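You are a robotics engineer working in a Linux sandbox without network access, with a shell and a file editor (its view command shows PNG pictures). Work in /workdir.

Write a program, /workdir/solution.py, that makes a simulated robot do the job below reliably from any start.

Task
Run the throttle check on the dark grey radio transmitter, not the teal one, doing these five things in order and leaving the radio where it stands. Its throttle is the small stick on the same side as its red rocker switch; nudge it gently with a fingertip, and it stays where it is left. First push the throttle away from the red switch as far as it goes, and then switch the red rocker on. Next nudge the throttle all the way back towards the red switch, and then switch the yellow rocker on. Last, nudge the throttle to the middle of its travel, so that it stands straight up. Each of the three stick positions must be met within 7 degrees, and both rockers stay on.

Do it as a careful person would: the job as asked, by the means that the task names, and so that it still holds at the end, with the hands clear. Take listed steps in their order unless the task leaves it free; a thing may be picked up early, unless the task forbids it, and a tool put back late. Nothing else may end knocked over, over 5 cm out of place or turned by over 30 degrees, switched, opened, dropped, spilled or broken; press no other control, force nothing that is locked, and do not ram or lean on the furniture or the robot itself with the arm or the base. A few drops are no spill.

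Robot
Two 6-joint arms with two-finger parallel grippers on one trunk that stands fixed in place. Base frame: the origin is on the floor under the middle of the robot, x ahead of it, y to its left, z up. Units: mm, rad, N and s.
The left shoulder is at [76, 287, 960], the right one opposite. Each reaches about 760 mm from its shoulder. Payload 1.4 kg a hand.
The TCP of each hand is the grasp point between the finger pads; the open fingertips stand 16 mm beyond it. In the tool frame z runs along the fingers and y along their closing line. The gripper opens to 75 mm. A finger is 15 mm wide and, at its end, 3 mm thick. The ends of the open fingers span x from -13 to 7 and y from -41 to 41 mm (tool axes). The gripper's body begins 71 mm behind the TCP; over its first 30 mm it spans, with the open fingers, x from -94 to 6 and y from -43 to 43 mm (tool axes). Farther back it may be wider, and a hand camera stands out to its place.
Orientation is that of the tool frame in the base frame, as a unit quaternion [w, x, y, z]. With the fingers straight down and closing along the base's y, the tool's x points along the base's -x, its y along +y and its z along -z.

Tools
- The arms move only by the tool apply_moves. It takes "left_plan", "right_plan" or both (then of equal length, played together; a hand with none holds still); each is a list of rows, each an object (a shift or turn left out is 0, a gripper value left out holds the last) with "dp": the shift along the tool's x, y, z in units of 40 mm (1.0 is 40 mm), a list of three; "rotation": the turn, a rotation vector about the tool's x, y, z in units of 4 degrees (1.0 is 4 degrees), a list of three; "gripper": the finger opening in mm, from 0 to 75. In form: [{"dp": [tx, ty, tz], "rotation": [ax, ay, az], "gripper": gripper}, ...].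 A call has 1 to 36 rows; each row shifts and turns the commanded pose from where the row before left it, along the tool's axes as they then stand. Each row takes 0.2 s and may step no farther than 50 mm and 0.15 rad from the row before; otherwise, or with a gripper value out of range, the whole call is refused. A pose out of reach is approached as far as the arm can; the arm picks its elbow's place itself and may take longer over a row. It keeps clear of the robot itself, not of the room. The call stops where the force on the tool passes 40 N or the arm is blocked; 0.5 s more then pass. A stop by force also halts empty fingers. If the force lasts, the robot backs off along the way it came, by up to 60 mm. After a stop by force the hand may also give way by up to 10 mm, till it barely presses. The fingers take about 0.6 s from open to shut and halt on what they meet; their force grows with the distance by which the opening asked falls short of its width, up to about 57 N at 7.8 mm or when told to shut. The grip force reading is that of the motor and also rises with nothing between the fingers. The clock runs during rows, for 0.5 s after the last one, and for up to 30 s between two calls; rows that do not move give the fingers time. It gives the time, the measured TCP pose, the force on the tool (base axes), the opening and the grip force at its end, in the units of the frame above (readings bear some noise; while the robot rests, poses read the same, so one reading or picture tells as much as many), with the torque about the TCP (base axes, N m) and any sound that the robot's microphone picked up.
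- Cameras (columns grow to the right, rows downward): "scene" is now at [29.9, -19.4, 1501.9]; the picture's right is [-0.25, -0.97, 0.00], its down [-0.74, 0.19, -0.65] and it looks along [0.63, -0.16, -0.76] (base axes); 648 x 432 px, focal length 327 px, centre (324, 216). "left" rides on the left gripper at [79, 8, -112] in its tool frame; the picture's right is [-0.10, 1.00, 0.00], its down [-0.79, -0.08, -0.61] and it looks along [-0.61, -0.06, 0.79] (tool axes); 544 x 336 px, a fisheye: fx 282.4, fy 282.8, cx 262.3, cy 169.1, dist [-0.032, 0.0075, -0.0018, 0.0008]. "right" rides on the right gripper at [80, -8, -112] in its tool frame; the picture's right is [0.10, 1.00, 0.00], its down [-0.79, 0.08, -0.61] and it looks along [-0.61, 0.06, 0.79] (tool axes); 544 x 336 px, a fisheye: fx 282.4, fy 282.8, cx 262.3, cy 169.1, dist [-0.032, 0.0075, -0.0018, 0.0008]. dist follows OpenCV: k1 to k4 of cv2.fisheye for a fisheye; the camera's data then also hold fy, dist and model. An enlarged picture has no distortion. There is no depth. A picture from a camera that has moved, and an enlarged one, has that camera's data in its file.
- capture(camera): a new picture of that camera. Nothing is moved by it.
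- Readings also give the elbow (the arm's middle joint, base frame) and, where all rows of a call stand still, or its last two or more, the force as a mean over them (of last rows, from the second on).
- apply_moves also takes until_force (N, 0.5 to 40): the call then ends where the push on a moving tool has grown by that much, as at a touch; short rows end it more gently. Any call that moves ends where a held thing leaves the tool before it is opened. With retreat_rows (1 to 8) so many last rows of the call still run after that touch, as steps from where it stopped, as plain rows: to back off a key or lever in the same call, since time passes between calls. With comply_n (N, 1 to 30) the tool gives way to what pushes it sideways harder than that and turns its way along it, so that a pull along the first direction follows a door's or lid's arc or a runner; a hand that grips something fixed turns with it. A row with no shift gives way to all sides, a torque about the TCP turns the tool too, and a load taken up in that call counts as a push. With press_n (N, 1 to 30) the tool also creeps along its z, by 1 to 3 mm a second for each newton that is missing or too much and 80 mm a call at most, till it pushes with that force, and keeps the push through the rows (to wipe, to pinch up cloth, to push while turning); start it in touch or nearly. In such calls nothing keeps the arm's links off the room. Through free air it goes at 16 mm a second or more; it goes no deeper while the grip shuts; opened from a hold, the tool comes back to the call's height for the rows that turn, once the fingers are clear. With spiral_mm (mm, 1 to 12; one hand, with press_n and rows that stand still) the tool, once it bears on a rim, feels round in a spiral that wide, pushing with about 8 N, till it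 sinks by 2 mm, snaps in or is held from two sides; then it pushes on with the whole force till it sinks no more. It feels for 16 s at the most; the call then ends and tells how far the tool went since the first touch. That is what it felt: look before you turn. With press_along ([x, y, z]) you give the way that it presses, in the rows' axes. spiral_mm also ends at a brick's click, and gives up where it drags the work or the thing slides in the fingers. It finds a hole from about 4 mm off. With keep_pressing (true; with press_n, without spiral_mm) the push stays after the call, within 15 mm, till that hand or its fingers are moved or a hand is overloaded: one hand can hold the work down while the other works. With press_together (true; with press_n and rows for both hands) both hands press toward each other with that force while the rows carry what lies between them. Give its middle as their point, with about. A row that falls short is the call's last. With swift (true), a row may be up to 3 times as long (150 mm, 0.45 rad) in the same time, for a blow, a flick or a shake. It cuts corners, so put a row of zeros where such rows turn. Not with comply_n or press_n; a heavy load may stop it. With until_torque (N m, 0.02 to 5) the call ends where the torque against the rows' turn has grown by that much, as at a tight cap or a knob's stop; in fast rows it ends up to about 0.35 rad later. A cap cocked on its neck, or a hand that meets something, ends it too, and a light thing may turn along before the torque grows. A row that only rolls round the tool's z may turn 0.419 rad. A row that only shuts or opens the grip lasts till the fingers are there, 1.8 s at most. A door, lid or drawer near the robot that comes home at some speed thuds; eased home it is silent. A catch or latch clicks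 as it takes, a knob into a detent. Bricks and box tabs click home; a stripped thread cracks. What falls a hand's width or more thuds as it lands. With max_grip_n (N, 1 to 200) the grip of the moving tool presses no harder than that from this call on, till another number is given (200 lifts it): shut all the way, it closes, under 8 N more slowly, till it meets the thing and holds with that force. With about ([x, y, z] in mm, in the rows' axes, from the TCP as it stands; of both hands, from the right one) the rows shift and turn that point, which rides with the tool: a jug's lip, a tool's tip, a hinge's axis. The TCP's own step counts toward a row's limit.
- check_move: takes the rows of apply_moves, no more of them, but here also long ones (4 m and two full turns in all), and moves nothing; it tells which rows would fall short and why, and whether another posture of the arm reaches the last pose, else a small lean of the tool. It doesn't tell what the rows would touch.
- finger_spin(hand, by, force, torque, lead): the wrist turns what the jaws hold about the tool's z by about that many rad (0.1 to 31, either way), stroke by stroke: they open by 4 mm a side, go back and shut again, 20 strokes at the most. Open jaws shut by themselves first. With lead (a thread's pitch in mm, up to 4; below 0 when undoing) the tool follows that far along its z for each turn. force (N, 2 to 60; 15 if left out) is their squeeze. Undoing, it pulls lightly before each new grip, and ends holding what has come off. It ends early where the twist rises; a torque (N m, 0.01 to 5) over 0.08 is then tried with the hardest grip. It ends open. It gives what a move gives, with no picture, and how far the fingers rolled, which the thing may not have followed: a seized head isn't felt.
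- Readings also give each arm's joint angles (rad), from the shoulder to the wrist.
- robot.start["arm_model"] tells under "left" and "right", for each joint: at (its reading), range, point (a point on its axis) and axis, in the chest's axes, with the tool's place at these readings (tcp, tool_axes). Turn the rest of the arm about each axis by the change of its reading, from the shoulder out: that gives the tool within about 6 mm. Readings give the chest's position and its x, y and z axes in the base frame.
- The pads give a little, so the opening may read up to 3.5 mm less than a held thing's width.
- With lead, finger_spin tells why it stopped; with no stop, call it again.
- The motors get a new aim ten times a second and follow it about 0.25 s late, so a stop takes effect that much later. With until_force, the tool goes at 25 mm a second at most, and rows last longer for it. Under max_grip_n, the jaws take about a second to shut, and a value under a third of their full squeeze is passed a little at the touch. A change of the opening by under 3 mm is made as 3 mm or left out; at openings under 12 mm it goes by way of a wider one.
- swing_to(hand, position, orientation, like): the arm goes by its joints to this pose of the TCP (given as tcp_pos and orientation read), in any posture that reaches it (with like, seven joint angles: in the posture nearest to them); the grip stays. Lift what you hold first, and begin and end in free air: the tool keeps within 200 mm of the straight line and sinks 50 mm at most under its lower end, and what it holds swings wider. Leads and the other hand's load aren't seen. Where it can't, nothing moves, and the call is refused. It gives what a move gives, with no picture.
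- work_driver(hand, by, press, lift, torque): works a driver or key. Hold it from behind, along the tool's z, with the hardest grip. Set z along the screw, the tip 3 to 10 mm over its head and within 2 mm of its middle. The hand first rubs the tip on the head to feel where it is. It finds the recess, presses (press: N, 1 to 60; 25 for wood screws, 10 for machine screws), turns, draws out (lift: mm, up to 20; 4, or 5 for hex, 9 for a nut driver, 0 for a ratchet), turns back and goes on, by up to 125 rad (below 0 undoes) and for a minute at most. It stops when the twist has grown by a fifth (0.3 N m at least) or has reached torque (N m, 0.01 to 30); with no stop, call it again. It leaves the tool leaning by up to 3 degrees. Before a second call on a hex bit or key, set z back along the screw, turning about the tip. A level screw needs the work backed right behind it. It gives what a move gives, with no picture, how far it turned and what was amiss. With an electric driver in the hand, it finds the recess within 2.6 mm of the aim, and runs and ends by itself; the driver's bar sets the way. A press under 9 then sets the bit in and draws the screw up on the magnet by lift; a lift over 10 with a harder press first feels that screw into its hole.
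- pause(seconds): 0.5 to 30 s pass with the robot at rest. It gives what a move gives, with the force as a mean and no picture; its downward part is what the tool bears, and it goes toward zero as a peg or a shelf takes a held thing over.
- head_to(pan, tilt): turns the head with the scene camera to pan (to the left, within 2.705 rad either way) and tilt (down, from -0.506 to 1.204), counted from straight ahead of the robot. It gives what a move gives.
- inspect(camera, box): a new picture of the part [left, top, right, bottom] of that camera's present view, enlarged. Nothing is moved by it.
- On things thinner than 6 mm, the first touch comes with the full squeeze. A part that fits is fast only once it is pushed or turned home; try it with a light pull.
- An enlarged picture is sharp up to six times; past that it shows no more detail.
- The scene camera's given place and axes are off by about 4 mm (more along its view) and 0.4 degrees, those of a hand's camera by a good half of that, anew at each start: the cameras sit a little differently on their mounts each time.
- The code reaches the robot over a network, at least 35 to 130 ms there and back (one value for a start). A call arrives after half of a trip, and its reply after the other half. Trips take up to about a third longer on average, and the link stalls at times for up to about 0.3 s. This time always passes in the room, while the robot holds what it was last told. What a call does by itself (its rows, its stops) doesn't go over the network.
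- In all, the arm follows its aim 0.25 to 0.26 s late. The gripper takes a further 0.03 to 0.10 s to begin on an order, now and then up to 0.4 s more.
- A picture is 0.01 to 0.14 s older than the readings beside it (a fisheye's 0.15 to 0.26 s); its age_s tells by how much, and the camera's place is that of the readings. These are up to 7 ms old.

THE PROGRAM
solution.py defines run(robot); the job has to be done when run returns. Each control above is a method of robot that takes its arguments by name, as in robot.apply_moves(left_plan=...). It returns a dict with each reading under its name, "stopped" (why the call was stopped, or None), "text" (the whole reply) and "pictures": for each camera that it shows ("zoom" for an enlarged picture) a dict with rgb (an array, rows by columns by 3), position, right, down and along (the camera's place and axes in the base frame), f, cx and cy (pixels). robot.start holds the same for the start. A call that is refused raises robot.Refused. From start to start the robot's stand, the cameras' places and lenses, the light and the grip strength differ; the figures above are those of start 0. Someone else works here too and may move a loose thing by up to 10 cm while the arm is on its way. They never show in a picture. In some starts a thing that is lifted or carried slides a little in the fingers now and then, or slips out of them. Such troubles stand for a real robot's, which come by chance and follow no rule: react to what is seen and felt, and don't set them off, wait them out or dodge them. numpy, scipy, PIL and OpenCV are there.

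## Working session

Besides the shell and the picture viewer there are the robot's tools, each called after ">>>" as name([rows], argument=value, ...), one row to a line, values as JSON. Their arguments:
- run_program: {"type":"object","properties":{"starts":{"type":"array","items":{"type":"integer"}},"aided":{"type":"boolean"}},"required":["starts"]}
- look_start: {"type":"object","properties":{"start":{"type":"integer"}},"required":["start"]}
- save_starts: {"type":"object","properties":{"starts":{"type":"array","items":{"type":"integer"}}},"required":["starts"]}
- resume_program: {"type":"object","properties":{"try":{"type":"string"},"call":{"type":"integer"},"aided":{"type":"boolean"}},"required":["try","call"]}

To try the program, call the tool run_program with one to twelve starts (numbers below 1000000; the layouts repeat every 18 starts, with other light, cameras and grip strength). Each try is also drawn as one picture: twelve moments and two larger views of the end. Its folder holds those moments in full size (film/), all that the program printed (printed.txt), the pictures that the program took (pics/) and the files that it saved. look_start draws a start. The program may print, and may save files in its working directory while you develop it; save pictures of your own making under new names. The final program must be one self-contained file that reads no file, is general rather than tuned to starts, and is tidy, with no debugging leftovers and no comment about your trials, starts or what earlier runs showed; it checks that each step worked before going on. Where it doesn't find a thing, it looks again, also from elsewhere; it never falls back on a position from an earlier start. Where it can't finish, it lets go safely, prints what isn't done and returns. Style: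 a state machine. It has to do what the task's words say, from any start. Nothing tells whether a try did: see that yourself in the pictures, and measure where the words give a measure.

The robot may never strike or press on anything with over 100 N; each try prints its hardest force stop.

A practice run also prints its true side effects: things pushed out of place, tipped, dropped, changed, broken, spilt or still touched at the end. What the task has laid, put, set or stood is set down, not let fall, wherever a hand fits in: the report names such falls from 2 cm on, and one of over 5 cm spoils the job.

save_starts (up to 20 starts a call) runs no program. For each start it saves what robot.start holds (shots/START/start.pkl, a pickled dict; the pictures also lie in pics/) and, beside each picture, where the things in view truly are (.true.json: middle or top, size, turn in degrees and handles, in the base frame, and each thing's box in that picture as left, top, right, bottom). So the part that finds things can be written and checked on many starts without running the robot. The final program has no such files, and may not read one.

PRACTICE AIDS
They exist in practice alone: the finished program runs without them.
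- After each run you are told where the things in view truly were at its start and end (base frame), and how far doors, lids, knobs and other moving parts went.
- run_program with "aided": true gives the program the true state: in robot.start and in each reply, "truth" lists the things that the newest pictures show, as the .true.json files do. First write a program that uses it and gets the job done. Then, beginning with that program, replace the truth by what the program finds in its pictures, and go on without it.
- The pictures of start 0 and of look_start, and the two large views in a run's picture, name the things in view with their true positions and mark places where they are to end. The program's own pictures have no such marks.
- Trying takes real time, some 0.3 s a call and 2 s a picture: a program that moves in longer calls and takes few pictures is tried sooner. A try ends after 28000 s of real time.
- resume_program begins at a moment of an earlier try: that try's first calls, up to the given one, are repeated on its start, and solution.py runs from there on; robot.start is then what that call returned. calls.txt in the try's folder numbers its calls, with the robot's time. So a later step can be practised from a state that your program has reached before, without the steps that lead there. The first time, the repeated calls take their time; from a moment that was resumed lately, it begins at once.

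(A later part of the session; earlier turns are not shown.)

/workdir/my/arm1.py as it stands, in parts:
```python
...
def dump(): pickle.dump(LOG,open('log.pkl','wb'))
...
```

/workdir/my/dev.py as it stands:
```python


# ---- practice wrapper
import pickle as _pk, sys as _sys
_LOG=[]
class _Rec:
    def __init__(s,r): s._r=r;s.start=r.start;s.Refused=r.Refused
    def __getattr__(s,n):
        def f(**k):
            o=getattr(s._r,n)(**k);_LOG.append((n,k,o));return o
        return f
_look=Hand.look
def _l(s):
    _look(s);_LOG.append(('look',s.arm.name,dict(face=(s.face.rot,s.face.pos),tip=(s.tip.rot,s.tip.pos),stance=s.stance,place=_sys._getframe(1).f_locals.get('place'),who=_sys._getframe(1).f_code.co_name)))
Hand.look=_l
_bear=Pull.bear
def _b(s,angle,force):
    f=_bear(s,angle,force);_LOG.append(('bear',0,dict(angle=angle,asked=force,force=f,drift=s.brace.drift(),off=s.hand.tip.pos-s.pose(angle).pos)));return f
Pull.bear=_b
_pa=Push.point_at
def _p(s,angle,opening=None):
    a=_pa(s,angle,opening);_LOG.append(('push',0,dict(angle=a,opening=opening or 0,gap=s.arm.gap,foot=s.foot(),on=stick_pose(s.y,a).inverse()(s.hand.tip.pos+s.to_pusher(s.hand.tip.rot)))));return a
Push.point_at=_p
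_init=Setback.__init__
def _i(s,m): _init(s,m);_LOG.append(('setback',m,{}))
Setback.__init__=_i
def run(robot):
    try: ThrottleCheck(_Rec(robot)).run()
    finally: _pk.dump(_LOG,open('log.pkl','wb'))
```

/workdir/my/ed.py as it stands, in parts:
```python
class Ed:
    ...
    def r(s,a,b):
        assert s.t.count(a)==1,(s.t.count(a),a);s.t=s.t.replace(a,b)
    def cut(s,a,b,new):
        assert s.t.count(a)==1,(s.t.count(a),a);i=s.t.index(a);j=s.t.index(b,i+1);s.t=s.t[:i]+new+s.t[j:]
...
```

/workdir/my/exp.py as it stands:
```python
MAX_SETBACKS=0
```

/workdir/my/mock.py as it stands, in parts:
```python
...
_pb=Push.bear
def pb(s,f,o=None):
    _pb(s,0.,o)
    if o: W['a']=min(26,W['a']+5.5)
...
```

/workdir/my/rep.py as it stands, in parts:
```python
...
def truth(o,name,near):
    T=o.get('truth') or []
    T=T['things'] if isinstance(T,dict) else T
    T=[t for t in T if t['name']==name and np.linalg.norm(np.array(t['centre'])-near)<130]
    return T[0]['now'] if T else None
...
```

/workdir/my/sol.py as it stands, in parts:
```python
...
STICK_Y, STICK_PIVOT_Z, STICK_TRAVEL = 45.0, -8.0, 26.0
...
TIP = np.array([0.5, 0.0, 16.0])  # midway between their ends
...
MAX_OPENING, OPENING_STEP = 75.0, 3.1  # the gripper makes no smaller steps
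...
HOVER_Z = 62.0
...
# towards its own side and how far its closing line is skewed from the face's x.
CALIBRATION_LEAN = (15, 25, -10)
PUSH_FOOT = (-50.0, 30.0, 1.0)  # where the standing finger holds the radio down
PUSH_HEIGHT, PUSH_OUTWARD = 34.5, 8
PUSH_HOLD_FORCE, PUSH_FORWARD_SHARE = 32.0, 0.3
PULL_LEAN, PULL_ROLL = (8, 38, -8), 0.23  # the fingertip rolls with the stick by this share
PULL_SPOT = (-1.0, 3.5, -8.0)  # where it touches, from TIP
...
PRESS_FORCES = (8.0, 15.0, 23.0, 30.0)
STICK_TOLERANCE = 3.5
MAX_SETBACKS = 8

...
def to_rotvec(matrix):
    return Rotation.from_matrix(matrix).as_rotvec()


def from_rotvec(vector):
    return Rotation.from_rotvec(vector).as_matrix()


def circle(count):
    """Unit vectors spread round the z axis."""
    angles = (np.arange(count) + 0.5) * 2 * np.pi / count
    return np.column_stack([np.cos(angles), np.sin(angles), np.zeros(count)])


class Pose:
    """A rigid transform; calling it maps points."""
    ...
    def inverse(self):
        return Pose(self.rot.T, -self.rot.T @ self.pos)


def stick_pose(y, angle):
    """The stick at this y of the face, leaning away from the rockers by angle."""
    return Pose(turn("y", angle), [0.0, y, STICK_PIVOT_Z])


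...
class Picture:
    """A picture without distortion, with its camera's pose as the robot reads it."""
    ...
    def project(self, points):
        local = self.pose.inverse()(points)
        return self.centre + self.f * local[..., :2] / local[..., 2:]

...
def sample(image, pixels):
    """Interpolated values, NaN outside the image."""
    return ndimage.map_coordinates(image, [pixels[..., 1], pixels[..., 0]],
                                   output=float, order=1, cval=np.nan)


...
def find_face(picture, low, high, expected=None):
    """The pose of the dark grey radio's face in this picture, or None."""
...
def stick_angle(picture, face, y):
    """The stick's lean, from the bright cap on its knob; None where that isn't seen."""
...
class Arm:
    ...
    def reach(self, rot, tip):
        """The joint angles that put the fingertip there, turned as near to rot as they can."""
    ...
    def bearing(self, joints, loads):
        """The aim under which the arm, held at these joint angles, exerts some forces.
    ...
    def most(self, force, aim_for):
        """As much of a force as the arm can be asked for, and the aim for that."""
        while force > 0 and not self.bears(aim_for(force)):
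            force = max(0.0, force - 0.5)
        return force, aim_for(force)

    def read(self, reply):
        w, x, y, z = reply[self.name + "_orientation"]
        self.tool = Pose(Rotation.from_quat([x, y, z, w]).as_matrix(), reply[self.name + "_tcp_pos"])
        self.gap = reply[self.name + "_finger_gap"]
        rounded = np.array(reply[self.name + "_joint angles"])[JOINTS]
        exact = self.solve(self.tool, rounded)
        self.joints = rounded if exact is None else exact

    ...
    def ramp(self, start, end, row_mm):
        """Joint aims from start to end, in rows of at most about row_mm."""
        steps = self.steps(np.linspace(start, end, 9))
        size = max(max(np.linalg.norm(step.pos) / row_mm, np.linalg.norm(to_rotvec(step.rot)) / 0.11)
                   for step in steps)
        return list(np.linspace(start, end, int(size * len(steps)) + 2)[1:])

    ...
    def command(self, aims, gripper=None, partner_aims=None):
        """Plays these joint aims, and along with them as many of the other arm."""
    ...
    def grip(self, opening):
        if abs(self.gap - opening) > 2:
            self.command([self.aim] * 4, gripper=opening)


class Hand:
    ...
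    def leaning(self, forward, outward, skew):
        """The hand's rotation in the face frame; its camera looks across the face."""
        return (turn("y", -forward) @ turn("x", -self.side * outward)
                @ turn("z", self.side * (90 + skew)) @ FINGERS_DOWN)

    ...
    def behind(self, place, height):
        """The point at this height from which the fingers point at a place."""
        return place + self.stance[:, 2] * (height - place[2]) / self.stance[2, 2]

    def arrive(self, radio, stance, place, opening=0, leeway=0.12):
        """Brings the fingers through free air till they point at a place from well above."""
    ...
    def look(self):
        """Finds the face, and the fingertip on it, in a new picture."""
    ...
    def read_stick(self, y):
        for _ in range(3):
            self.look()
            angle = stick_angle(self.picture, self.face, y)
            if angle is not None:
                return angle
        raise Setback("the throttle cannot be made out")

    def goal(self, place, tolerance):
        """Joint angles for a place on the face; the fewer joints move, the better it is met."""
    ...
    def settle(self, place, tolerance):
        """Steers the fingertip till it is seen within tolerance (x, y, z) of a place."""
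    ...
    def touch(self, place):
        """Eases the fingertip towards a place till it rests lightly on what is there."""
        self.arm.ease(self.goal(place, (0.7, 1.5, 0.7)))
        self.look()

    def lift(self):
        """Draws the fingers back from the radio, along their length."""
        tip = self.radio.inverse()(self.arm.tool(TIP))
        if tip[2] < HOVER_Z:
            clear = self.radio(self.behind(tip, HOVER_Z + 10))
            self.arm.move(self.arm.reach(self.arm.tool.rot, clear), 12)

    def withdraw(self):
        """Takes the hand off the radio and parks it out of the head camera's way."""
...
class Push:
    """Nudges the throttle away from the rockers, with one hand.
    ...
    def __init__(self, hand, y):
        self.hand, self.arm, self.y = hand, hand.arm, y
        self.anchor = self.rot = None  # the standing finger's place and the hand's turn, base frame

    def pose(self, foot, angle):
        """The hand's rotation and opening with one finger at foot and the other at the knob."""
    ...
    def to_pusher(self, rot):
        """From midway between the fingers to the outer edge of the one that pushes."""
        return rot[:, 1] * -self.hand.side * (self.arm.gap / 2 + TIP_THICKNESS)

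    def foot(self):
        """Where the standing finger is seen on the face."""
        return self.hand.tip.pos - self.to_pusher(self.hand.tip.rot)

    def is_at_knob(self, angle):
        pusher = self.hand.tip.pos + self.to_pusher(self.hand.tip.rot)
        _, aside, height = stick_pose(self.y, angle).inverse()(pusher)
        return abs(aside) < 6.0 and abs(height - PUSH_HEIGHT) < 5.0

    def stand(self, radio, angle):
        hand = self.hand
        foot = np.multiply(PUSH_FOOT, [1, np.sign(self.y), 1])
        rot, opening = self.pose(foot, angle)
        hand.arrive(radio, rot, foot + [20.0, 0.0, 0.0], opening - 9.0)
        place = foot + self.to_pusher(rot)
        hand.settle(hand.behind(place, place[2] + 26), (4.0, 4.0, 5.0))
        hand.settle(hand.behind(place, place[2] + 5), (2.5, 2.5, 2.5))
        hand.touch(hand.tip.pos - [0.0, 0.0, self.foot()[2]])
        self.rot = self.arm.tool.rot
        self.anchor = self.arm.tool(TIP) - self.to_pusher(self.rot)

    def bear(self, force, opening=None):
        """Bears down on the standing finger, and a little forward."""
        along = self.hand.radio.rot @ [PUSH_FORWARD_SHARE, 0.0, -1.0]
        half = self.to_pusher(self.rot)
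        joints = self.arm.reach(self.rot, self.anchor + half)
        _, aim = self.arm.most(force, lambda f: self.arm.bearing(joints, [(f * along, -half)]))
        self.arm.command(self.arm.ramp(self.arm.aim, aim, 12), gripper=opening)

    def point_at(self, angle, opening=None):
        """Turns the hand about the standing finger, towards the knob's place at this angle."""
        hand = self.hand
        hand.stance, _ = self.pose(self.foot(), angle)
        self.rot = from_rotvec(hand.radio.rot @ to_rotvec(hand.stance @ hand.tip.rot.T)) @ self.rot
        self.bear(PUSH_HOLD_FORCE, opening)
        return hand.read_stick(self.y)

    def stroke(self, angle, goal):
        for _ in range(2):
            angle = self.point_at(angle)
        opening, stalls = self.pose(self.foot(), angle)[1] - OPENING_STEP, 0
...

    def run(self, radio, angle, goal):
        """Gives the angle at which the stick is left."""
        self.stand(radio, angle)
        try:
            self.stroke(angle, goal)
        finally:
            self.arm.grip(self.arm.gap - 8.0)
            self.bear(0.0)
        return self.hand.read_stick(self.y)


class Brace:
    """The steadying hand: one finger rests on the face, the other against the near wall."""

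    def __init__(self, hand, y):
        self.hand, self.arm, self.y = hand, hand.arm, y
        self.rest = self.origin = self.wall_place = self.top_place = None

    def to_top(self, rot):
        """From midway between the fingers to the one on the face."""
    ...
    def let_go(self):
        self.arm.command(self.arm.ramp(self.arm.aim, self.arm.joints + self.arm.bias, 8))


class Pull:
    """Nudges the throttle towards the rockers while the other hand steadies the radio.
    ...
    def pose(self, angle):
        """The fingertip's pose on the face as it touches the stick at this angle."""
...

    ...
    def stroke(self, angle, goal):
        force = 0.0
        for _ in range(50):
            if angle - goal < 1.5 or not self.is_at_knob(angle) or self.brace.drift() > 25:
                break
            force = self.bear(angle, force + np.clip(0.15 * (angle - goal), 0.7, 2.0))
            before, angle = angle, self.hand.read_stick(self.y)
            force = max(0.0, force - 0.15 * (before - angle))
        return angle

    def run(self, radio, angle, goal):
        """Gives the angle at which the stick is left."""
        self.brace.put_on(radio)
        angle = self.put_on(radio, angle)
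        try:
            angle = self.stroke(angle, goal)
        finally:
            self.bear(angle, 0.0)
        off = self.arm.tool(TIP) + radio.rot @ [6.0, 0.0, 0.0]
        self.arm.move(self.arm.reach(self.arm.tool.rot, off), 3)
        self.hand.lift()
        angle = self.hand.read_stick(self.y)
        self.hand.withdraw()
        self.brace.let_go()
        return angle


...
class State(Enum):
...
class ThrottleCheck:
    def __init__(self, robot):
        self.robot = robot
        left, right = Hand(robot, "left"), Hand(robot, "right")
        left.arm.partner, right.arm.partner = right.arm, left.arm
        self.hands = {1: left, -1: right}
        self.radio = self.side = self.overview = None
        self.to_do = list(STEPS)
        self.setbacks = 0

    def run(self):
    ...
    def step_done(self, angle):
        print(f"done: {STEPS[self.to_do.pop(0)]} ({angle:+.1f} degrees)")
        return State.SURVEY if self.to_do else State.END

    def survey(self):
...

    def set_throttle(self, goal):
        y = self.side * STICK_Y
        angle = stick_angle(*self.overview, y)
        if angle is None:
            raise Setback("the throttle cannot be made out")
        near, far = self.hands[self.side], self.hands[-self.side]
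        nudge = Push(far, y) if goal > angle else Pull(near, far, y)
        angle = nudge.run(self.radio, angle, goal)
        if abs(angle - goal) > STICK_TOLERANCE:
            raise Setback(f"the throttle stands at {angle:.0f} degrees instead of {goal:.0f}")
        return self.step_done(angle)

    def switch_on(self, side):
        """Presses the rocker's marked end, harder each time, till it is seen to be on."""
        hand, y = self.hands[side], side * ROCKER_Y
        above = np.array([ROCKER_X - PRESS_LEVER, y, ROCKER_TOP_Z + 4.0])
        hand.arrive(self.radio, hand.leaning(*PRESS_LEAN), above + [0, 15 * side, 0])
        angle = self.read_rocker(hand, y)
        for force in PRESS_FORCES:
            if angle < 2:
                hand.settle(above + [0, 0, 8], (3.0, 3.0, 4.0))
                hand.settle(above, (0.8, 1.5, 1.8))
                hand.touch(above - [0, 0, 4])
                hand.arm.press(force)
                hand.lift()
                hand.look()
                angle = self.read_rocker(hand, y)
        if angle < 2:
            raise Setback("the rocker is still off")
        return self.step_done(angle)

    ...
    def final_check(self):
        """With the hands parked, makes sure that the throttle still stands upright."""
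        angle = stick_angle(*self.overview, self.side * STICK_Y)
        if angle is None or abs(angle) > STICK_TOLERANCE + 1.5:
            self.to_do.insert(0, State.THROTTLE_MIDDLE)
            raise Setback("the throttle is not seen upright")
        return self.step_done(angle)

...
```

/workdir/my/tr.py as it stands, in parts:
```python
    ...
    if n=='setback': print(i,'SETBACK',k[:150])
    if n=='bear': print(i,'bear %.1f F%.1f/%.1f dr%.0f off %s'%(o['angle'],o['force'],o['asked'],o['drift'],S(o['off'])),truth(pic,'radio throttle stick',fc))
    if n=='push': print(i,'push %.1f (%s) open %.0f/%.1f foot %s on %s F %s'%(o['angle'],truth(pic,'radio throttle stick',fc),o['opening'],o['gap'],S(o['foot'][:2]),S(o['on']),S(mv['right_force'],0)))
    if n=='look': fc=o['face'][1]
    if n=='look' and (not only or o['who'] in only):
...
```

```bash
cd /workdir/my && python3 tr.py 023_start0 0 999 | tail -50; cat crop.py rep.py; python3 crop.py 023_start0 100 52 56 60
```

```text
20 r arri -58 0 60 e -27.5 -29.6 58.9 r1 -13.0 533 0 -90 0
23 r sett -48 25 35 e -0.2 -1.5 -1.9 r0 -13.0 533 0 -90 0
26 r sett -38 33 15 e -0.3 -0.9 -0.4 r0 -13.0 533 0 -90 0
29 r touc -36 34 11 e 1.4 1.0 1.7 r4 -13.0 533 0 -90 0
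32 r read -37 35 10  r1 -13.0 533 0 -90 0
33 push -12.6 (-13.0) open 0/32.3 foot -52.1 29.2 on -15.1 -5.1 30.7 F -7 2 28
36 r read -37 35 10  r0 -13.0 533 0 -90 0
37 push -12.6 (-13.0) open 0/32.3 foot -52.1 29.2 on -15.4 -4.9 31.1 F -6 2 28
40 r read -32 36 13  r2 -11.4 535 -1 -90 0
41 push -10.8 (-11.4) open 44/43.3 foot -52.0 29.2 on -6.3 -2.5 34.8 F -6 2 28
44 r read -32 36 13  r2 -10.7 546 -1 -91 0
45 push -10.0 (-10.7) open 48/44.8 foot -52.4 28.9 on -5.7 -2.3 34.7 F -5 1 25
48 r read -31 36 14  r1  -5.4 547 -1 -91 0
49 push -4.6 (-5.4) open 51/47.9 foot -52.4 28.9 on -5.9 -1.6 34.6 F -10 -0 25
52 r read -29 36 14  r2   0.3 553 -2 -92 0
53 push -0.0 (0.3) open 54/51.7 foot -52.6 28.6 on -5.4 -1.3 35.5 F -7 0 25
56 r read -28 36 15  r3   5.3 566 -4 -94 0
57 push 0.8 (5.3) open 57/55.5 foot -52.9 28.4 on -2.8 -1.0 37.3 F -8 -0 24
60 r read -26 36 16  r2   9.1 576 -4 -95 0
62 r read -26 36 16  r2   9.1 576 -4 -95 0
64 r read -26 36 16  r2   9.1 576 -4 -95 0
65 SETBACK the throttle cannot be made out
import sys,pickle,glob,cv2,numpy as np
from sol import *
L=pickle.load(open(glob.glob('/workdir/runs/%s/log.pkl'%sys.argv[1])[0],'rb'));h=int(sys.argv[2]);ims=[]
for i in map(int,sys.argv[3:]):
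    j=i
    while L[j][0]!='inspect': j-=1
    P=Picture(L[j][2]['pictures']['zoom'])
    c=P.project(Pose(*L[i][2]['face'])([-5,45,20])) if L[i][0]=='look' and h<250 else (272,272)
    ims.append(cv2.resize(cv2.getRectSubPix(P.rgb,(2*h,2*h),tuple(map(float,c))),(450,450),interpolation=cv2.INTER_CUBIC))
cv2.imwrite('/workdir/my/m.png',(255*(np.hstack(ims)[...,::-1]/255.)**.8).astype(np.uint8))
import sys,pickle
from sol import *
np.set_printoptions(precision=1,suppress=True,linewidth=200)
def truth(o,name,near):
    T=o.get('truth') or []
    T=T['things'] if isinstance(T,dict) else T
    T=[t for t in T if t['name']==name and np.linalg.norm(np.array(t['centre'])-near)<130]
    return T[0]['now'] if T else None
f=lambda v:'  -  ' if v is None else '%5.1f'%v
if __name__=='__main__':
  L=pickle.load(open(sys.argv[1]+'/log.pkl','rb'));s=''
  for i,(n,k,o) in enumerate(L):
    if n=='inspect': pic=o
    if n=='apply_moves': mv=o
    if n=='cmd':
        s=o['who']
        if o['goal'] is not None: s+=' miss '+str(o['J'][:3]@(o['q']-o['goal']))
        if s.startswith('press'): s+=' F%s tau%s aim-q%s %s'%(mv[k+'_force'],(o['J'].T@np.r_[np.array(mv[k+'_force'])/1e3,mv[k+'_moment']]).round(2).tolist(),((o['aim']-o['q'])*1e3).round(),[l for l in mv['text'].split('\n') if 'sound' in l or 'heard' in l or 'click' in l])
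    if n=='look':
        P=Picture(pic['pictures']['zoom']);F=Pose(*o['face']);tip=o['tip'][1]
        if tip[0]>-45: m='stick '+f(stick_angle(P,F,45))+f(truth(pic,'radio throttle stick',F.pos))
        else: m='rock  '+f(rocker_angle(P,F,52*np.sign(tip[1])))+f(truth(pic,'radio power switch' if tip[1]>0 else 'radio arm switch',F.pos))
        print(i,k[0],tip,m,s)
```

View /workdir/my/m.png

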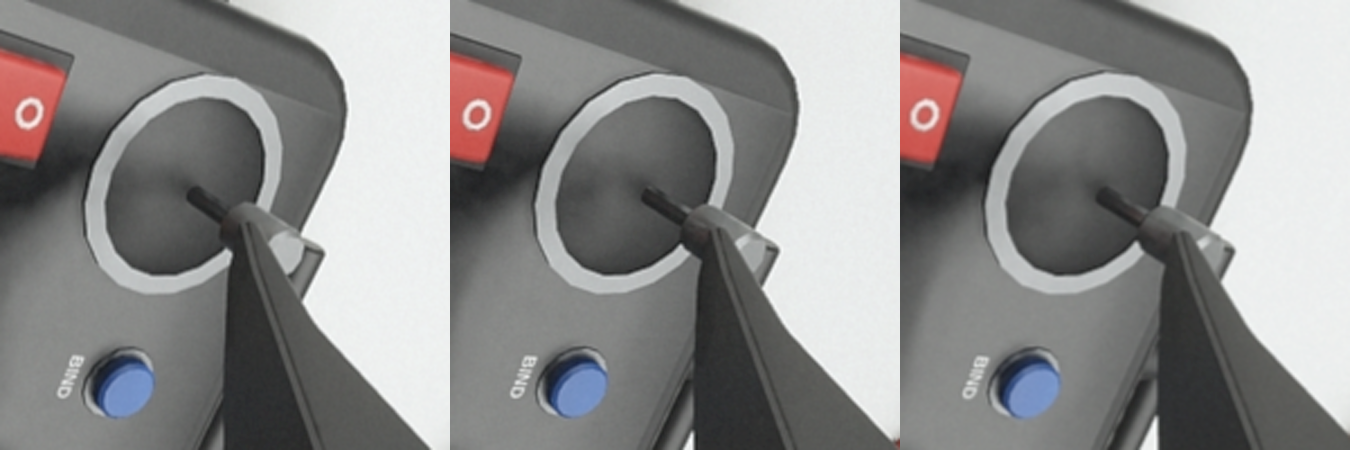

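```bash
cd /workdir/my && cat > an.py <<'E'
import sys,pickle,glob
from rep import *
S=lambda v,p=1:' '.join('%.*f'%(p,x) for x in v)
L=pickle.load(open(glob.glob('/workdir/runs/%s/log.pkl'%sys.argv[1])[0],'rb'))
class R: start=pickle.load(open('/workdir/shots/0/start.pkl','rb'))
for i,(n,k,o) in enumerate(L):
    if n=='inspect': pic=o
    if n=='apply_moves': mv=o
    if n=='look' and i>24:
        w,x,y,z=mv['right_orientation'];T=Pose(Rotation.from_quat([x,y,z,w]).as_matrix(),mv['right_tcp_pos']);g=mv['right_finger_gap']
        foot=T(TIP)-T.rot[:,1]*(g/2+2.2)
        F=Pose(*o['face'])
        t=[t for t in pic.get('truth') or [] if t['name']=='radio transmitter' and abs(t['centre'][1]-o['face'][1][1])<130][0]
        print(i,S(foot),'|',S(F([-9,0,0])),S(np.degrees(to_rotvec(F.rot))),'|',S(t['centre']),t['yaw'],S(mv['right_force']))
E
python3 an.py 023_start0; cat mock.py | head -80
```

```text
26 490.9 32.1 784.7 | 530.9 1.3 778.8 -0.1 -0.6 -1.1 | 533.0 0.0 759.0 -90.0 -4.4 -1.9 0.7
29 491.9 33.8 781.2 | 531.1 1.0 778.7 -0.1 -0.7 -1.2 | 533.0 0.0 759.0 -90.0 0.9 0.3 2.8
32 486.5 23.9 765.3 | 525.6 -9.1 763.5 -2.1 0.9 -1.6 | 533.0 0.0 759.0 -90.0 -6.9 1.8 28.0
36 486.3 24.0 765.2 | 525.4 -8.9 763.5 -2.1 1.0 -1.5 | 533.0 0.0 759.0 -90.0 -5.6 1.5 27.9
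40 488.8 23.7 765.3 | 527.3 -9.7 763.5 -2.0 1.0 -2.0 | 535.0 -1.0 759.0 -90.0 -5.6 2.0 27.8
44 500.1 24.1 765.7 | 538.7 -9.2 764.2 -2.0 0.9 -2.6 | 546.0 -1.0 759.0 -91.0 -5.0 0.7 25.3
48 500.1 24.0 765.6 | 538.8 -9.4 764.0 -2.0 0.9 -2.7 | 547.0 -1.0 759.0 -91.0 -10.3 -0.3 24.8
52 507.5 23.9 766.9 | 545.5 -10.1 765.1 -1.9 0.8 -4.0 | 553.0 -2.0 759.0 -92.0 -7.3 0.4 25.0
56 521.7 24.4 769.7 | 559.0 -10.9 768.2 -1.7 0.6 -6.0 | 566.0 -4.0 759.0 -94.0 -8.5 -0.3 24.3
60 532.9 24.6 771.1 | 570.3 -10.7 769.6 -1.6 0.4 -6.7 | 576.0 -4.0 759.0 -95.0 -8.8 -0.4 23.8
62 532.9 24.6 771.1 | 570.2 -10.7 769.6 -1.6 0.4 -6.6 | 576.0 -4.0 759.0 -95.0 -8.8 -0.4 23.8
64 532.9 24.6 771.1 | 570.2 -10.7 769.6 -1.6 0.4 -6.7 | 576.0 -4.0 759.0 -95.0 -8.8 -0.4 23.8
import pickle,sol
from sol import *
class R:
    start=pickle.load(open('../shots/0/start.pkl','rb'))
    class Refused(Exception): pass
    def __getattr__(s,n): return lambda **k:{}
F=Pose(np.eye(3),[542,0,778]);W=dict(a=-13.,r={52:-7,-52:-7})
def cmd(s,aims,gripper=None,partner_aims=None):
    s.rows(aims)
    for a,p in((s,aims),(s.partner,partner_aims)):
        if p is None: continue
        a.aim=p[-1]
        if partner_aims is None:
            a.joints=np.clip(a.joints,a.aim-FRICTION_LAG,a.aim+FRICTION_LAG);a.tool=a.forward(a.joints)[0]
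    if gripper is not None: s.gap=gripper
Arm.command=cmd
def look(s): s.face=F;s.tip=F.inverse()@s.arm.tool@Pose(np.eye(3),TIP)
Hand.look=look;Hand.calibrate=lambda s,r:setattr(s,'tip_in_camera',1)
ThrottleCheck.close_ups=lambda s:[0];sol.find_face=lambda *a,**k:F;sol.red_side=lambda *a:1
sol.stick_angle=lambda *a,**k:W['a'];sol.rocker_angle=lambda p,f,y:W['r'][y]
_p=Arm.press
def pr(s,f): _p(s,f);W['r'][52 if s.name=='left' else -52]=7 if f>10 else -7
Arm.press=pr
_b=Pull.bear
def b(s,a,f):
    f=_b(s,a,f);W['a']=np.clip(W['a']-max(0,f-15)*5,-26,26);return f
Pull.bear=b;_k=Pull.is_at_knob;Pull.is_at_knob=lambda s,a:_k(s,a) or True
_pb=Push.bear
def pb(s,f,o=None):
    _pb(s,0.,o)
    if o: W['a']=min(26,W['a']+5.5)
Push.bear=pb;_k2=Push.is_at_knob;Push.is_at_knob=lambda s,a:_k2(s,a) or True
run(R())
```

```bash
cd /workdir/my && cat ed.py && grep -n "PUSH_HOLD_FORCE\|def reached" sol.py && python3 - <<'E'
from ed import *
e=Ed()
e.r('''PUSH_HOLD_FORCE, PUSH_FORWARD_SHARE = 32.0, 0.3
''','''PUSH_STANDOFF = 5.5  # from the pushing finger's edge to the stick's axis
PUSH_HOLDS = [(3.0, 0.0, -27.0), (5.5, 0.0, -31.0), (7.0, 0.0, -34.0)]  # firmer after each slip
''')
e.r('''STICK_TOLERANCE = 3.5
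''','''STICK_TOLERANCES = (3.5, 3.5, 5.0, 5.5, 5.5, 5.5)  # by the number of nudges made
MAX_DRIFT = 20.0
''')
e.cut('''    def foot(self):
        """Where the standing''','''class Brace:''','''    def foot(self):
        """Where the standing finger is seen on the face."""
        return self.hand.tip.pos - self.to_pusher(self.hand.tip.rot)

    def pusher(self):
        """Where the pushing finger is seen above the face."""
        return self.hand.tip.pos + self.to_pusher(self.hand.tip.rot)

    def footing(self):
        """Where the arm reads the standing finger to be."""
        return self.arm.tool(TIP) - self.to_pusher(self.arm.tool.rot)

    def reached(self):
        """The stick's angle at which the knob would touch the pushing finger."""
        x, _, z = self.pusher() - [0.0, 0.0, STICK_PIVOT_Z]
        return np.degrees(np.arctan2(x, z) + np.arctan2(PUSH_STANDOFF, np.hypot(x, z)))

    def is_at_knob(self, angle):
        _, aside, height = stick_pose(self.y, angle).inverse()(self.pusher())
        return abs(aside) < 6.0 and abs(height - PUSH_HEIGHT) < 5.0

    def stand(self, radio, angle):
        hand = self.hand
        foot = np.multiply(PUSH_FOOT, [1, np.sign(self.y), 1])
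        rot, opening = self.pose(foot, angle)
        hand.arrive(radio, rot, foot + [20.0, 0.0, 0.0], opening - 9.0)
        place = foot + self.to_pusher(rot)
        hand.settle(hand.behind(place, place[2] + 26), (4.0, 4.0, 5.0))
        hand.settle(hand.behind(place, place[2] + 5), (2.5, 2.5, 2.5))
        hand.touch(hand.tip.pos - [0.0, 0.0, self.foot()[2]])
        self.rot = self.arm.tool.rot

    def bear(self, footing, force, opening=None):
        """Has the standing finger exert a force, given in base axes."""
        half, size = self.to_pusher(self.rot), max(np.linalg.norm(force), 0.1)
        joints = self.arm.reach(self.rot, footing + half)
        _, aim = self.arm.most(size, lambda f: self.arm.bearing(joints, [(f / size * force, -half)]))
        self.arm.command(self.arm.ramp(self.arm.aim, aim, 12), gripper=opening)

    def point_at(self, angle, force, opening=None):
        """Turns the hand about the standing finger, towards the knob's place at this angle."""
        hand = self.hand
        hand.stance, _ = self.pose(self.foot(), angle)
        self.rot = from_rotvec(hand.radio.rot @ to_rotvec(hand.stance @ hand.tip.rot.T)) @ self.rot
        self.bear(self.footing(), force, opening)
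        hand.look()

    def stroke(self, angle, goal):
        holds = [self.hand.radio.rot @ hold for hold in PUSH_HOLDS]
        for _ in range(2):
            self.point_at(angle, holds[0])
        anchor, stalls = self.footing(), 0
        opening = self.pose(self.foot(), angle)[1] - OPENING_STEP
        while goal - angle > 2.0 + 1.5 * stalls and stalls < 4:
            foot, drift = self.foot(), (self.footing() - anchor) * [1.0, 1.0, 0.0]
            left = self.pose(foot, goal)[1] - self.pose(foot, angle)[1]
            count = max(1, left // OPENING_STEP)
            opening += max(OPENING_STEP, left / count)
            if opening > MAX_OPENING or np.linalg.norm(drift) > MAX_DRIFT:
                break
            self.point_at(angle + (goal - angle) / count, holds[0] - 0.3 * drift, opening)
            before, angle = angle, max(angle, self.reached())
            stalls = stalls + 1 if angle - before < 1.5 else 0
            if foot[0] - self.foot()[0] > 0.8 and len(holds) > 1:
                holds.pop(0)
            if not self.is_at_knob(angle):
                break

    def run(self, radio, angle, goal):
        self.stand(radio, angle)
        unloaded = self.footing()
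        try:
            self.stroke(angle, goal)
        finally:
            self.arm.grip(self.arm.gap - 8.0)
            self.bear(unloaded, np.zeros(3))


''')
e.r('''        self.anchor = self.rot = None  # the standing finger's place and the hand's turn, base frame
''','''        self.rot = None  # the rotation that the arm is asked for
''')
e.r('''    def run(self, radio, angle, goal):
        """Gives the angle at which the stick is left."""
        self.brace''','''    def run(self, radio, angle, goal):
        self.brace''')
e.r('''        self.hand.lift()
        angle = self.hand.read_stick(self.y)
        self.hand.withdraw()
        self.brace.let_go()
        return angle
''','''        self.hand.withdraw()
        self.brace.let_go()
''')
e.r("self.brace.drift() > 25","self.brace.drift() > MAX_DRIFT")
e.cut('''    def set_throttle(self, goal):''','''    def switch_on(''','''    def read_throttle(self):
        """The throttle's angle as the head camera sees it, or else the nearer hand's."""
        y = self.side * STICK_Y
        angle = stick_angle(*self.overview, y)
        if angle is None:
            hand = self.hands[self.side]
            hand.arrive(self.radio, hand.leaning(*VIEW_LEAN), np.array([0.0, 1.6 * y, HOVER_Z]))
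            angle = hand.read_stick(y)
            hand.withdraw()
        return angle

    def set_throttle(self, goal):
        """Nudges the throttle, unless it is seen to stand at goal."""
        y, angle = self.side * STICK_Y, self.read_throttle()
        if abs(angle - goal) <= STICK_TOLERANCES[self.nudges]:
            return self.step_done(angle)
        self.nudges += 1
        if self.nudges == len(STICK_TOLERANCES):
            print(f"the throttle stays at {angle:.0f} degrees instead of {goal:.0f}")
            return State.GIVE_UP
        near, far = self.hands[self.side], self.hands[-self.side]
        nudge = Push(far, y) if goal > angle else Pull(near, far, y)
        nudge.run(self.radio, angle, goal)
        return State.SURVEY

''')
e.r('''        self.setbacks = 0
''','''        self.setbacks = self.nudges = 0
''')
e.r('''({angle:+.1f} degrees)")
''','''({angle:+.1f} degrees)")
        self.nudges = 0
''')
e.r("abs(angle) > STICK_TOLERANCE + 1.5","abs(angle) > STICK_TOLERANCES[-1]")
e.r('''CALIBRATION_LEAN = (15, 25, -10)
''','''CALIBRATION_LEAN, VIEW_LEAN = (15, 25, -10), (8, 0, -15)
''')
e.w()
s=open('dev.py').read()
a=s.index('def _p(s');b=s.index('Push.point_at=_p')
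s=s[:a]+'''def _p(s,angle,force,opening=None):
    _pa(s,angle,force,opening);a=s.reached();_LOG.append(('push',0,dict(angle=a,force=force,opening=opening or 0,gap=s.arm.gap,foot=s.foot(),on=stick_pose(s.y,a).inverse()(s.pusher()))))
_rt=ThrottleCheck.read_throttle
def _r(s):
    _LOG.append(('head',0,dict(angle=stick_angle(*s.overview,s.side*STICK_Y),face=(s.overview[1].rot,s.overview[1].pos))));return _rt(s)
ThrottleCheck.read_throttle=_r
'''+s[b:]
open('dev.py','w').write(s)
s=open('tr.py').read()
a=s.index("    if n=='push'");b=s.index("    if n=='look': fc")
s=s[:a]+'''    if n=='push': print(i,'push %.1f (%s) open %.0f/%.1f foot %s on %s F %s read %s'%(o['angle'],truth(pic,'radio throttle stick',fc),o['opening'],o['gap'],S(o['foot'][:2]),S(o['on'][1:]),S(o['force'][::2],0),S(mv['right_force'],0)),where(pic,fc))
    if n=='head': fc=o['face'][1];print(i,'head',f(o['angle']),truth(pic,'radio throttle stick',fc),where(pic,fc))
'''+s[b:]
s=s.replace("L=pickle","def where(pic,fc): return ' '.join('@'+S([*t['centre'][:2],t['yaw']],0) for t in pic.get('truth') or [] if t['name']=='radio transmitter' and abs(t['centre'][1]-fc[1])<130)\nL=pickle",1)
s=s.replace("truth(pic,'radio throttle stick',fc))\n    if n=='push'","truth(pic,'radio throttle stick',fc),where(pic,fc))\n    if n=='push'")
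open('tr.py','w').write(s)
s=open('mock.py').read()
s=s.replace("def pb(s,f,o=None):\n    _pb(s,0.,o)\n    if o: W['a']=min(26,W['a']+5.5)","def pb(s,p,f,o=None):\n    _pb(s,p,0*f,o);_pb(s,p,0*f);s.hand.look()\n    if o: W['a']=min(26,max(W['a'],s.reached()))")
open('mock.py','w').write(s)
E
python3 mock.py && cat sol.py dev.py exp.py > ../solution.py
```

```text
class Ed:
    def __init__(s,f='/workdir/my/sol.py'): s.f=f;s.t=open(f).read()
    def r(s,a,b):
        assert s.t.count(a)==1,(s.t.count(a),a);s.t=s.t.replace(a,b)
    def cut(s,a,b,new):
        assert s.t.count(a)==1,(s.t.count(a),a);i=s.t.index(a);j=s.t.index(b,i+1);s.t=s.t[:i]+new+s.t[j:]
    def w(s): compile(s.t,'sol','exec');open(s.f,'w').write(s.t)
62:PUSH_HOLD_FORCE, PUSH_FORWARD_SHARE = 32.0, 0.3
708:        self.bear(PUSH_HOLD_FORCE, opening)
done: throttle pushed away from the red switch (+26.0 degrees)
done: red rocker switched on (+7.0 degrees)
done: throttle nudged back towards the red switch (-26.0 degrees)
done: yellow rocker switched on (+7.0 degrees)
done: throttle nudged to the middle (+0.8 degrees)
done: last look with the hands clear (+0.8 degrees)
```

>>> run_program(starts=[0], aided=true)

```text
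start 0: the program ran to its end; ended at 134 s after 104 calls; force stops 0; side effects: none; picture: runs/024_start0/film.png
truly, at the start (base frame, mm): radio throttle stick middle [535.0, 45.0, 800.0], turned to -13.0 degrees (shut -26.0, open 26.0); radio power switch middle [492.0, 52.0, 783.0], turned to -7.0 degrees (shut -7.0, open 7.0); radio arm switch middle [492.0, -52.0, 783.0], turned to -7.0 degrees (shut -7.0, open 7.0); radio power switch middle [492.0, -248.0, 783.0], turned to -7.0 degrees (shut -7.0, open 7.0); radio roll stick middle [542.0, -45.0, 801.0], turned to 0.0 degrees (shut -26.0, open 26.0); radio throttle stick middle [529.0, -255.0, 797.0], turned to -26.0 degrees (shut -26.0, open 26.0); battery pack middle [470.0, 200.0, 759.0], turned 0.0 degrees; radio transmitter middle [533.0, 0.0, 759.0], turned -90.0 degrees; radio arm switch middle [492.0, -352.0, 783.0], turned to -7.0 degrees (shut -7.0, open 7.0); radio transmitter middle [533.0, -300.0, 759.0], turned -90.0 degrees; radio roll stick middle [542.0, -345.0, 801.0], turned to 0.0 degrees (shut -26.0, open 26.0); sign stand middle [473.0, 400.0, 781.0], turned -90.0 degrees; battery pack middle [610.0, 200.0, 762.0], turned -6.0 degrees
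truly, at the end (base frame, mm): radio throttle stick middle [563.0, 46.0, 797.0], turned to 26.0 degrees (shut -26.0, open 26.0); radio power switch middle [500.0, 54.0, 783.0], turned to 7.0 degrees (shut -7.0, open 7.0); radio arm switch middle [498.0, -50.0, 783.0], turned to -7.0 degrees (shut -7.0, open 7.0); radio power switch middle [492.0, -248.0, 783.0], turned to -7.0 degrees (shut -7.0, open 7.0); radio arm switch middle [492.0, -352.0, 783.0], turned to -7.0 degrees (shut -7.0, open 7.0); sign stand middle [473.0, 400.0, 781.0], turned -90.0 degrees; battery pack middle [470.0, 200.0, 759.0], turned 0.0 degrees; radio throttle stick middle [529.0, -255.0, 797.0], turned to -26.0 degrees (shut -26.0, open 26.0); radio roll stick middle [542.0, -345.0, 801.0], turned to 0.0 degrees (shut -26.0, open 26.0); radio transmitter middle [533.0, -300.0, 759.0], turned -90.0 degrees; radio roll stick middle [548.0, -44.0, 801.0], turned to 0.0 degrees (shut -26.0, open 26.0); battery pack middle [610.0, 200.0, 762.0], turned -6.0 degrees
truly, parts that move: radio throttle stick turns from -26 (shut) to 26 (open) degrees: -13 at the start, -13 to 18.8 on the way, 18.8 at the end; radio power switch turns from -7 (shut) to 7 (open) degrees: -7 at the start, -7 to -7 on the way, -7 at the end; radio arm switch turns from -7 (shut) to 7 (open) degrees: -7 at the start, -7 to -7 on the way, -7 at the end; radio power switch turns from -7 (shut) to 7 (open) degrees: -7 at the start, -7 to -7 on the way, -7 at the end; radio roll stick turns from -26 (shut) to 26 (open) degrees: 0 at the start, 0 to 0 on the way, 0 at the end; radio throttle stick turns from -26 (shut) to 26 (open) degrees: -26 at the start, -26 to -26 on the way, -26 at the end; radio arm switch turns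 from -7 (shut) to 7 (open) degrees: -7 at the start, -7 to -7 on the way, -7 at the end; radio roll stick turns from -26 (shut) to 26 (open) degrees: 0 at the start, 0 to 0 on the way, 0 at the end
done: throttle pushed away from the red switch (+24.2 degrees)
done: red rocker switched on (+7.5 degrees)
THROTTLE_BACK: the throttle cannot be made out
not done: throttle nudged back towards the red switch; yellow rocker switched on; throttle nudged to the middle; last look with the hands clear
```

```bash
cd /workdir/my && python3 tr.py 024_start0 30 999 arrive settle touch read_stick switch_on
```

```text
30 r touc -37 34 11 e 0.4 0.3 1.8 r3 -13.0 533 0 -90 0
34 push -31.5 (-13.0) open 0/31.9 foot -52.9 28.9 on -5.2 34.1 F 3 -27 read -3 -0 25 @533 0 -90
38 push -31.5 (-13.0) open 0/31.9 foot -53.0 28.8 on -5.7 36.1 F 3 -27 read -2 2 27 @533 0 -90
42 push -12.9 (-12.9) open 45/43.7 foot -52.9 28.9 on -2.7 35.1 F 3 -27 read -5 -0 26 @533 0 -90
46 push -9.5 (-9.2) open 48/45.2 foot -52.8 28.9 on -1.6 32.9 F 3 -27 read -6 -2 26 @533 0 -90
50 push -5.4 (-5.2) open 52/47.9 foot -52.9 28.9 on -1.3 33.6 F 3 -27 read 0 0 26 @533 0 -90
54 push 0.5 (0.8) open 55/51.7 foot -52.8 28.9 on -1.1 35.0 F 3 -27 read -4 -3 26 @533 0 -90
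58 push 8.1 (8.0) open 58/55.1 foot -52.5 29.0 on -1.4 34.2 F 3 -27 read -7 -3 26 @533 0 -90
62 push 19.0 (18.8) open 63/61.2 foot -52.3 29.1 on -1.3 35.2 F 3 -27 read -8 -4 27 @533 0 -90
66 push 26.2 (26.0) open 66/65.0 foot -53.0 28.7 on -1.4 34.8 F 3 -27 read -9 -3 26 @537 1 -91
74 head   -   26.0 
78 l arri 7 76 60 e 6.8 3.5 -2.0 r9  26.0 538 1 -91 0
80 l read 7 76 60  r9  26.0 538 1 -91 0
82 l read 7 76 58  r9  26.0 538 1 -91 0
89 l arri -56 72 60 e 2.1 5.4 48.3 r4  26.0 538 1 -91 0
92 l sett -59 53 15 e -0.7 1.2 -4.3 r1  26.0 538 1 -91 0
95 l sett -59 52 15 e -1.3 0.5 -4.1 r0  26.0 538 1 -91 0
98 l sett -60 52 17 e -1.9 0.2 -2.0 r1  26.0 538 1 -91 0
101 l sett -59 53 10 e -0.8 0.9 -1.5 r5  26.0 538 1 -91 0
104 l sett -58 52 10 e 0.1 0.1 -1.3 r6  26.0 538 1 -91 0
107 l touc -58 52 10 e 0.1 -0.4 2.2 r0  26.0 538 1 -91 0
112 l swit -64 54 68  r0  26.0 538 1 -91 0
115 l sett -60 64 61 e -2.4 -3.1 -0.9 r0  26.0 538 1 -91 0
120 head   -   26.0 
123 l arri 7 77 60 e 7.0 5.0 -2.4 r9  26.0 538 1 -91 0
125 l read 7 77 60  r9  26.0 538 1 -91 0
129 r arri -77 2 62 e -15.3 -28.1 70.4 r1  26.0 538 1 -91 0
132 r sett -71 21 22 e -0.0 -0.0 -0.0 r0  26.0 538 1 -91 0
135 r sett -62 29 -6 e -0.4 -1.2 -1.6 r1  26.0 538 1 -91 0
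138 r touc -62 30 -7 e -3.4 -0.2 1.5 r1  26.0 540 1 -91 0
141 l arri 38 79 61 e 6.8 40.0 41.1 r6  26.0 540 1 -91 0
143 l read 38 79 61  r6  26.0 540 1 -91 0
145 l read 38 79 61  r6  26.0 540 1 -91 0
147 l read 38 79 61  r6  26.0 540 1 -91 0
148 SETBACK the throttle cannot be made out
```

```bash
cd /workdir/my && cat > crop.py <<'E'
import sys,pickle,glob,cv2,numpy as np
from sol import *
L=pickle.load(open(glob.glob('/workdir/runs/%s/log.pkl'%sys.argv[1])[0],'rb'));h=int(sys.argv[2]);ims=[]
for i in map(int,sys.argv[3:]):
    j=i
    while L[j][0]!='inspect': j-=1
    P=Picture(L[j][2]['pictures']['zoom']);hh=h*(0.6 if L[i][0]=='head' else 1);hh=int(hh)
    c=P.project(Pose(*L[i][2]['face'])([0,45,15])) if L[i][0] in('look','head') and h<250 else (272,272)
    ims.append(cv2.resize(cv2.getRectSubPix(P.rgb,(2*hh,2*hh),tuple(map(float,c))),(400,400),interpolation=cv2.INTER_CUBIC))
cv2.imwrite('/workdir/my/m.png',(255*(np.hstack(ims)[...,::-1]/255.)**.8).astype(np.uint8))
E
python3 crop.py 024_start0 110 120 125 143
```

```text
(no output)
```

View /workdir/my/m.png

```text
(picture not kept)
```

```bash
cd /workdir/my && cat > mkset.py <<'E'
import sys,pickle,glob,os
from multiprocessing import Pool
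from rep import *
def one(fn):
    out='/workdir/my/set/'+fn.split('/')[-2]+'.pkl'
    if os.path.exists(out): return 0
    L=pickle.load(open(fn,'rb'));D=[];last={}
    for i,(n,k,o) in enumerate(L):
        if n!='inspect': continue
        P=Picture(o['pictures']['zoom']);c=k['camera']
        nx=L[i+1] if i+1<len(L) else (None,)
        F=Pose(*nx[2]['face']) if nx[0] in('look','head') and 'face' in nx[2] else find_face(P,np.array([300,-200,650]),np.array([700,150,900]),last.get(c))
        if F is None: continue
        last[c]=F
        D.append(dict(id=fn.split('/')[-2]+':%d'%i,cam=c,pic=o['pictures']['zoom'],face=(F.rot,F.pos),a=truth(o,'radio throttle stick',F.pos),red=truth(o,'radio power switch',F.pos),yel=truth(o,'radio arm switch',F.pos)))
    pickle.dump(D,open(out,'wb'));return len(D)
if __name__=='__main__':
    os.makedirs('set',exist_ok=True)
    print(Pool(8).map(one,sorted(glob.glob('/workdir/runs/*/log.pkl')),1))
E
nproc; time python3 mkset.py; python3 - <<'E'
import pickle,glob,numpy as np
D=[d for f in sorted(glob.glob('/workdir/my/set/*.pkl')) for d in pickle.load(open(f,'rb')) if d['a'] is not None]
for c in('scene','left','right'): print(c,np.histogram([d['a'] for d in D if d['cam']==c],np.arange(-27,28,6))[0])
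E
```

```text
2
scene [ 0  0 25  0  0  0  0  0  3]
left [ 10   1 379   2   0   0   0   0  18]
right [  1   0 131   2   2   2   3   1   5]multiprocessing.pool.RemoteTraceback: 
"""
Traceback (most recent call last):
  File "/workdir/my/mkset.py", line 8, in one
    for i,(n,k,o) in enumerate(L):
          ^^^^^^^
ValueError: not enough values to unpack (expected 3, got 2)
"""

The above exception was the direct cause of the following exception:

Traceback (most recent call last):
  File "/workdir/my/mkset.py", line 19, in <module>
    print(Pool(8).map(one,sorted(glob.glob('/workdir/runs/*/log.pkl')),1))
          ~~~~~~~~~~~^^^^^^^^^^^^^^^^^^^^^^^^^^^^^^^^^^^^^^^^^^^^^^^^^^^^
ValueError: not enough values to unpack (expected 3, got 2)

real	0m8.738s
user	0m11.859s
sys	0m2.268s
```

```bash
cd /workdir/my && sed -i "s/    for i,(n,k,o) in enumerate(L):/    if any(len(x)!=3 for x in L): L=[]\n    for i,(n,k,o) in enumerate(L):/" mkset.py && python3 mkset.py >/dev/null; cat > st.py <<'E'
import pickle,glob,numpy as np
from sol import *
def load(): return [d for f in sorted(glob.glob('/workdir/my/set/*.pkl')) for d in pickle.load(open(f,'rb'))]
def outline(eye,parts):
    pts,tan=[],[]
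    toward=np.append(eye[:2],0)/np.linalg.norm(eye[:2]);side=np.cross([0,0,1],toward)
    for kind,r,h0,h1 in parts:
        if kind=='c' or kind=='f':
            c=circle(24)@np.array([side,toward,[0,0,1]]);c=c if kind=='c' else c[:12]
            pts+=list(c*r+[0,0,h0]);tan+=list(np.cross([0,0,1],c))
        else:
            for s in(1,-1):
                for h in np.linspace(h0,h1,8): pts.append(s*r*side+[0,0,h]);tan.append([0,0,1])
    return np.array(pts),np.array(tan,float)
def ev(P,G,S,parts):
    p,t=outline(S.inverse()(P.pose.pos),parts);a=P.project(S(p));t=P.project(S(p+.1*t))-a;t/=np.linalg.norm(t,axis=1,keepdims=True)
    gy,gx=sample(G[0],a),sample(G[1],a)
    return np.nan_to_num(np.abs(gx*t[:,1]-gy*t[:,0])-np.abs(gx*t[:,0]+gy*t[:,1])).mean()
if __name__=='__main__':
    D=[d for d in load() if d['a'] is not None][::5]
    X=[(P:=Picture(d['pic']),np.gradient(P.log_grey),Pose(*d['face'])@stick_pose(45,d['a'])) for d in D]
    def scan(n,f,vs): print(n,' '.join('%.1f:%.0f'%(v,1e3*np.mean([ev(*x,[f(v)]) for x in X])) for v in vs))
    scan('knob r',lambda v:('s',v,27,37),np.arange(4.2,5.5,.2))
    scan('shaft r',lambda v:('s',v,11,20),np.arange(1.2,2.7,.2))
    scan('bottom',lambda v:('f',4.8,v,0),np.arange(22,28,.5))
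    scan('top',lambda v:('c',4.8,v,0),np.arange(36,41,.5))
    scan('cap',lambda v:('c',3.9,v,0),np.arange(37,42,.5))
E
python3 st.py
```

```text
knob r 4.2:101 4.4:100 4.6:96 4.8:85 5.0:65 5.2:38 5.4:12
shaft r 1.2:22 1.4:38 1.6:52 1.8:59 2.0:56 2.2:44 2.4:28 2.6:15
bottom 22.0:-2 22.5:-2 23.0:-1 23.5:-1 24.0:1 24.5:6 25.0:12 25.5:20 26.0:38 26.5:58 27.0:61 27.5:53
top 36.0:50 36.5:55 37.0:63 37.5:74 38.0:94 38.5:110 39.0:98 39.5:75 40.0:61 40.5:56
cap 37.0:103 37.5:121 38.0:132 38.5:135 39.0:141 39.5:154 40.0:149 40.5:130 41.0:113 41.5:99
```

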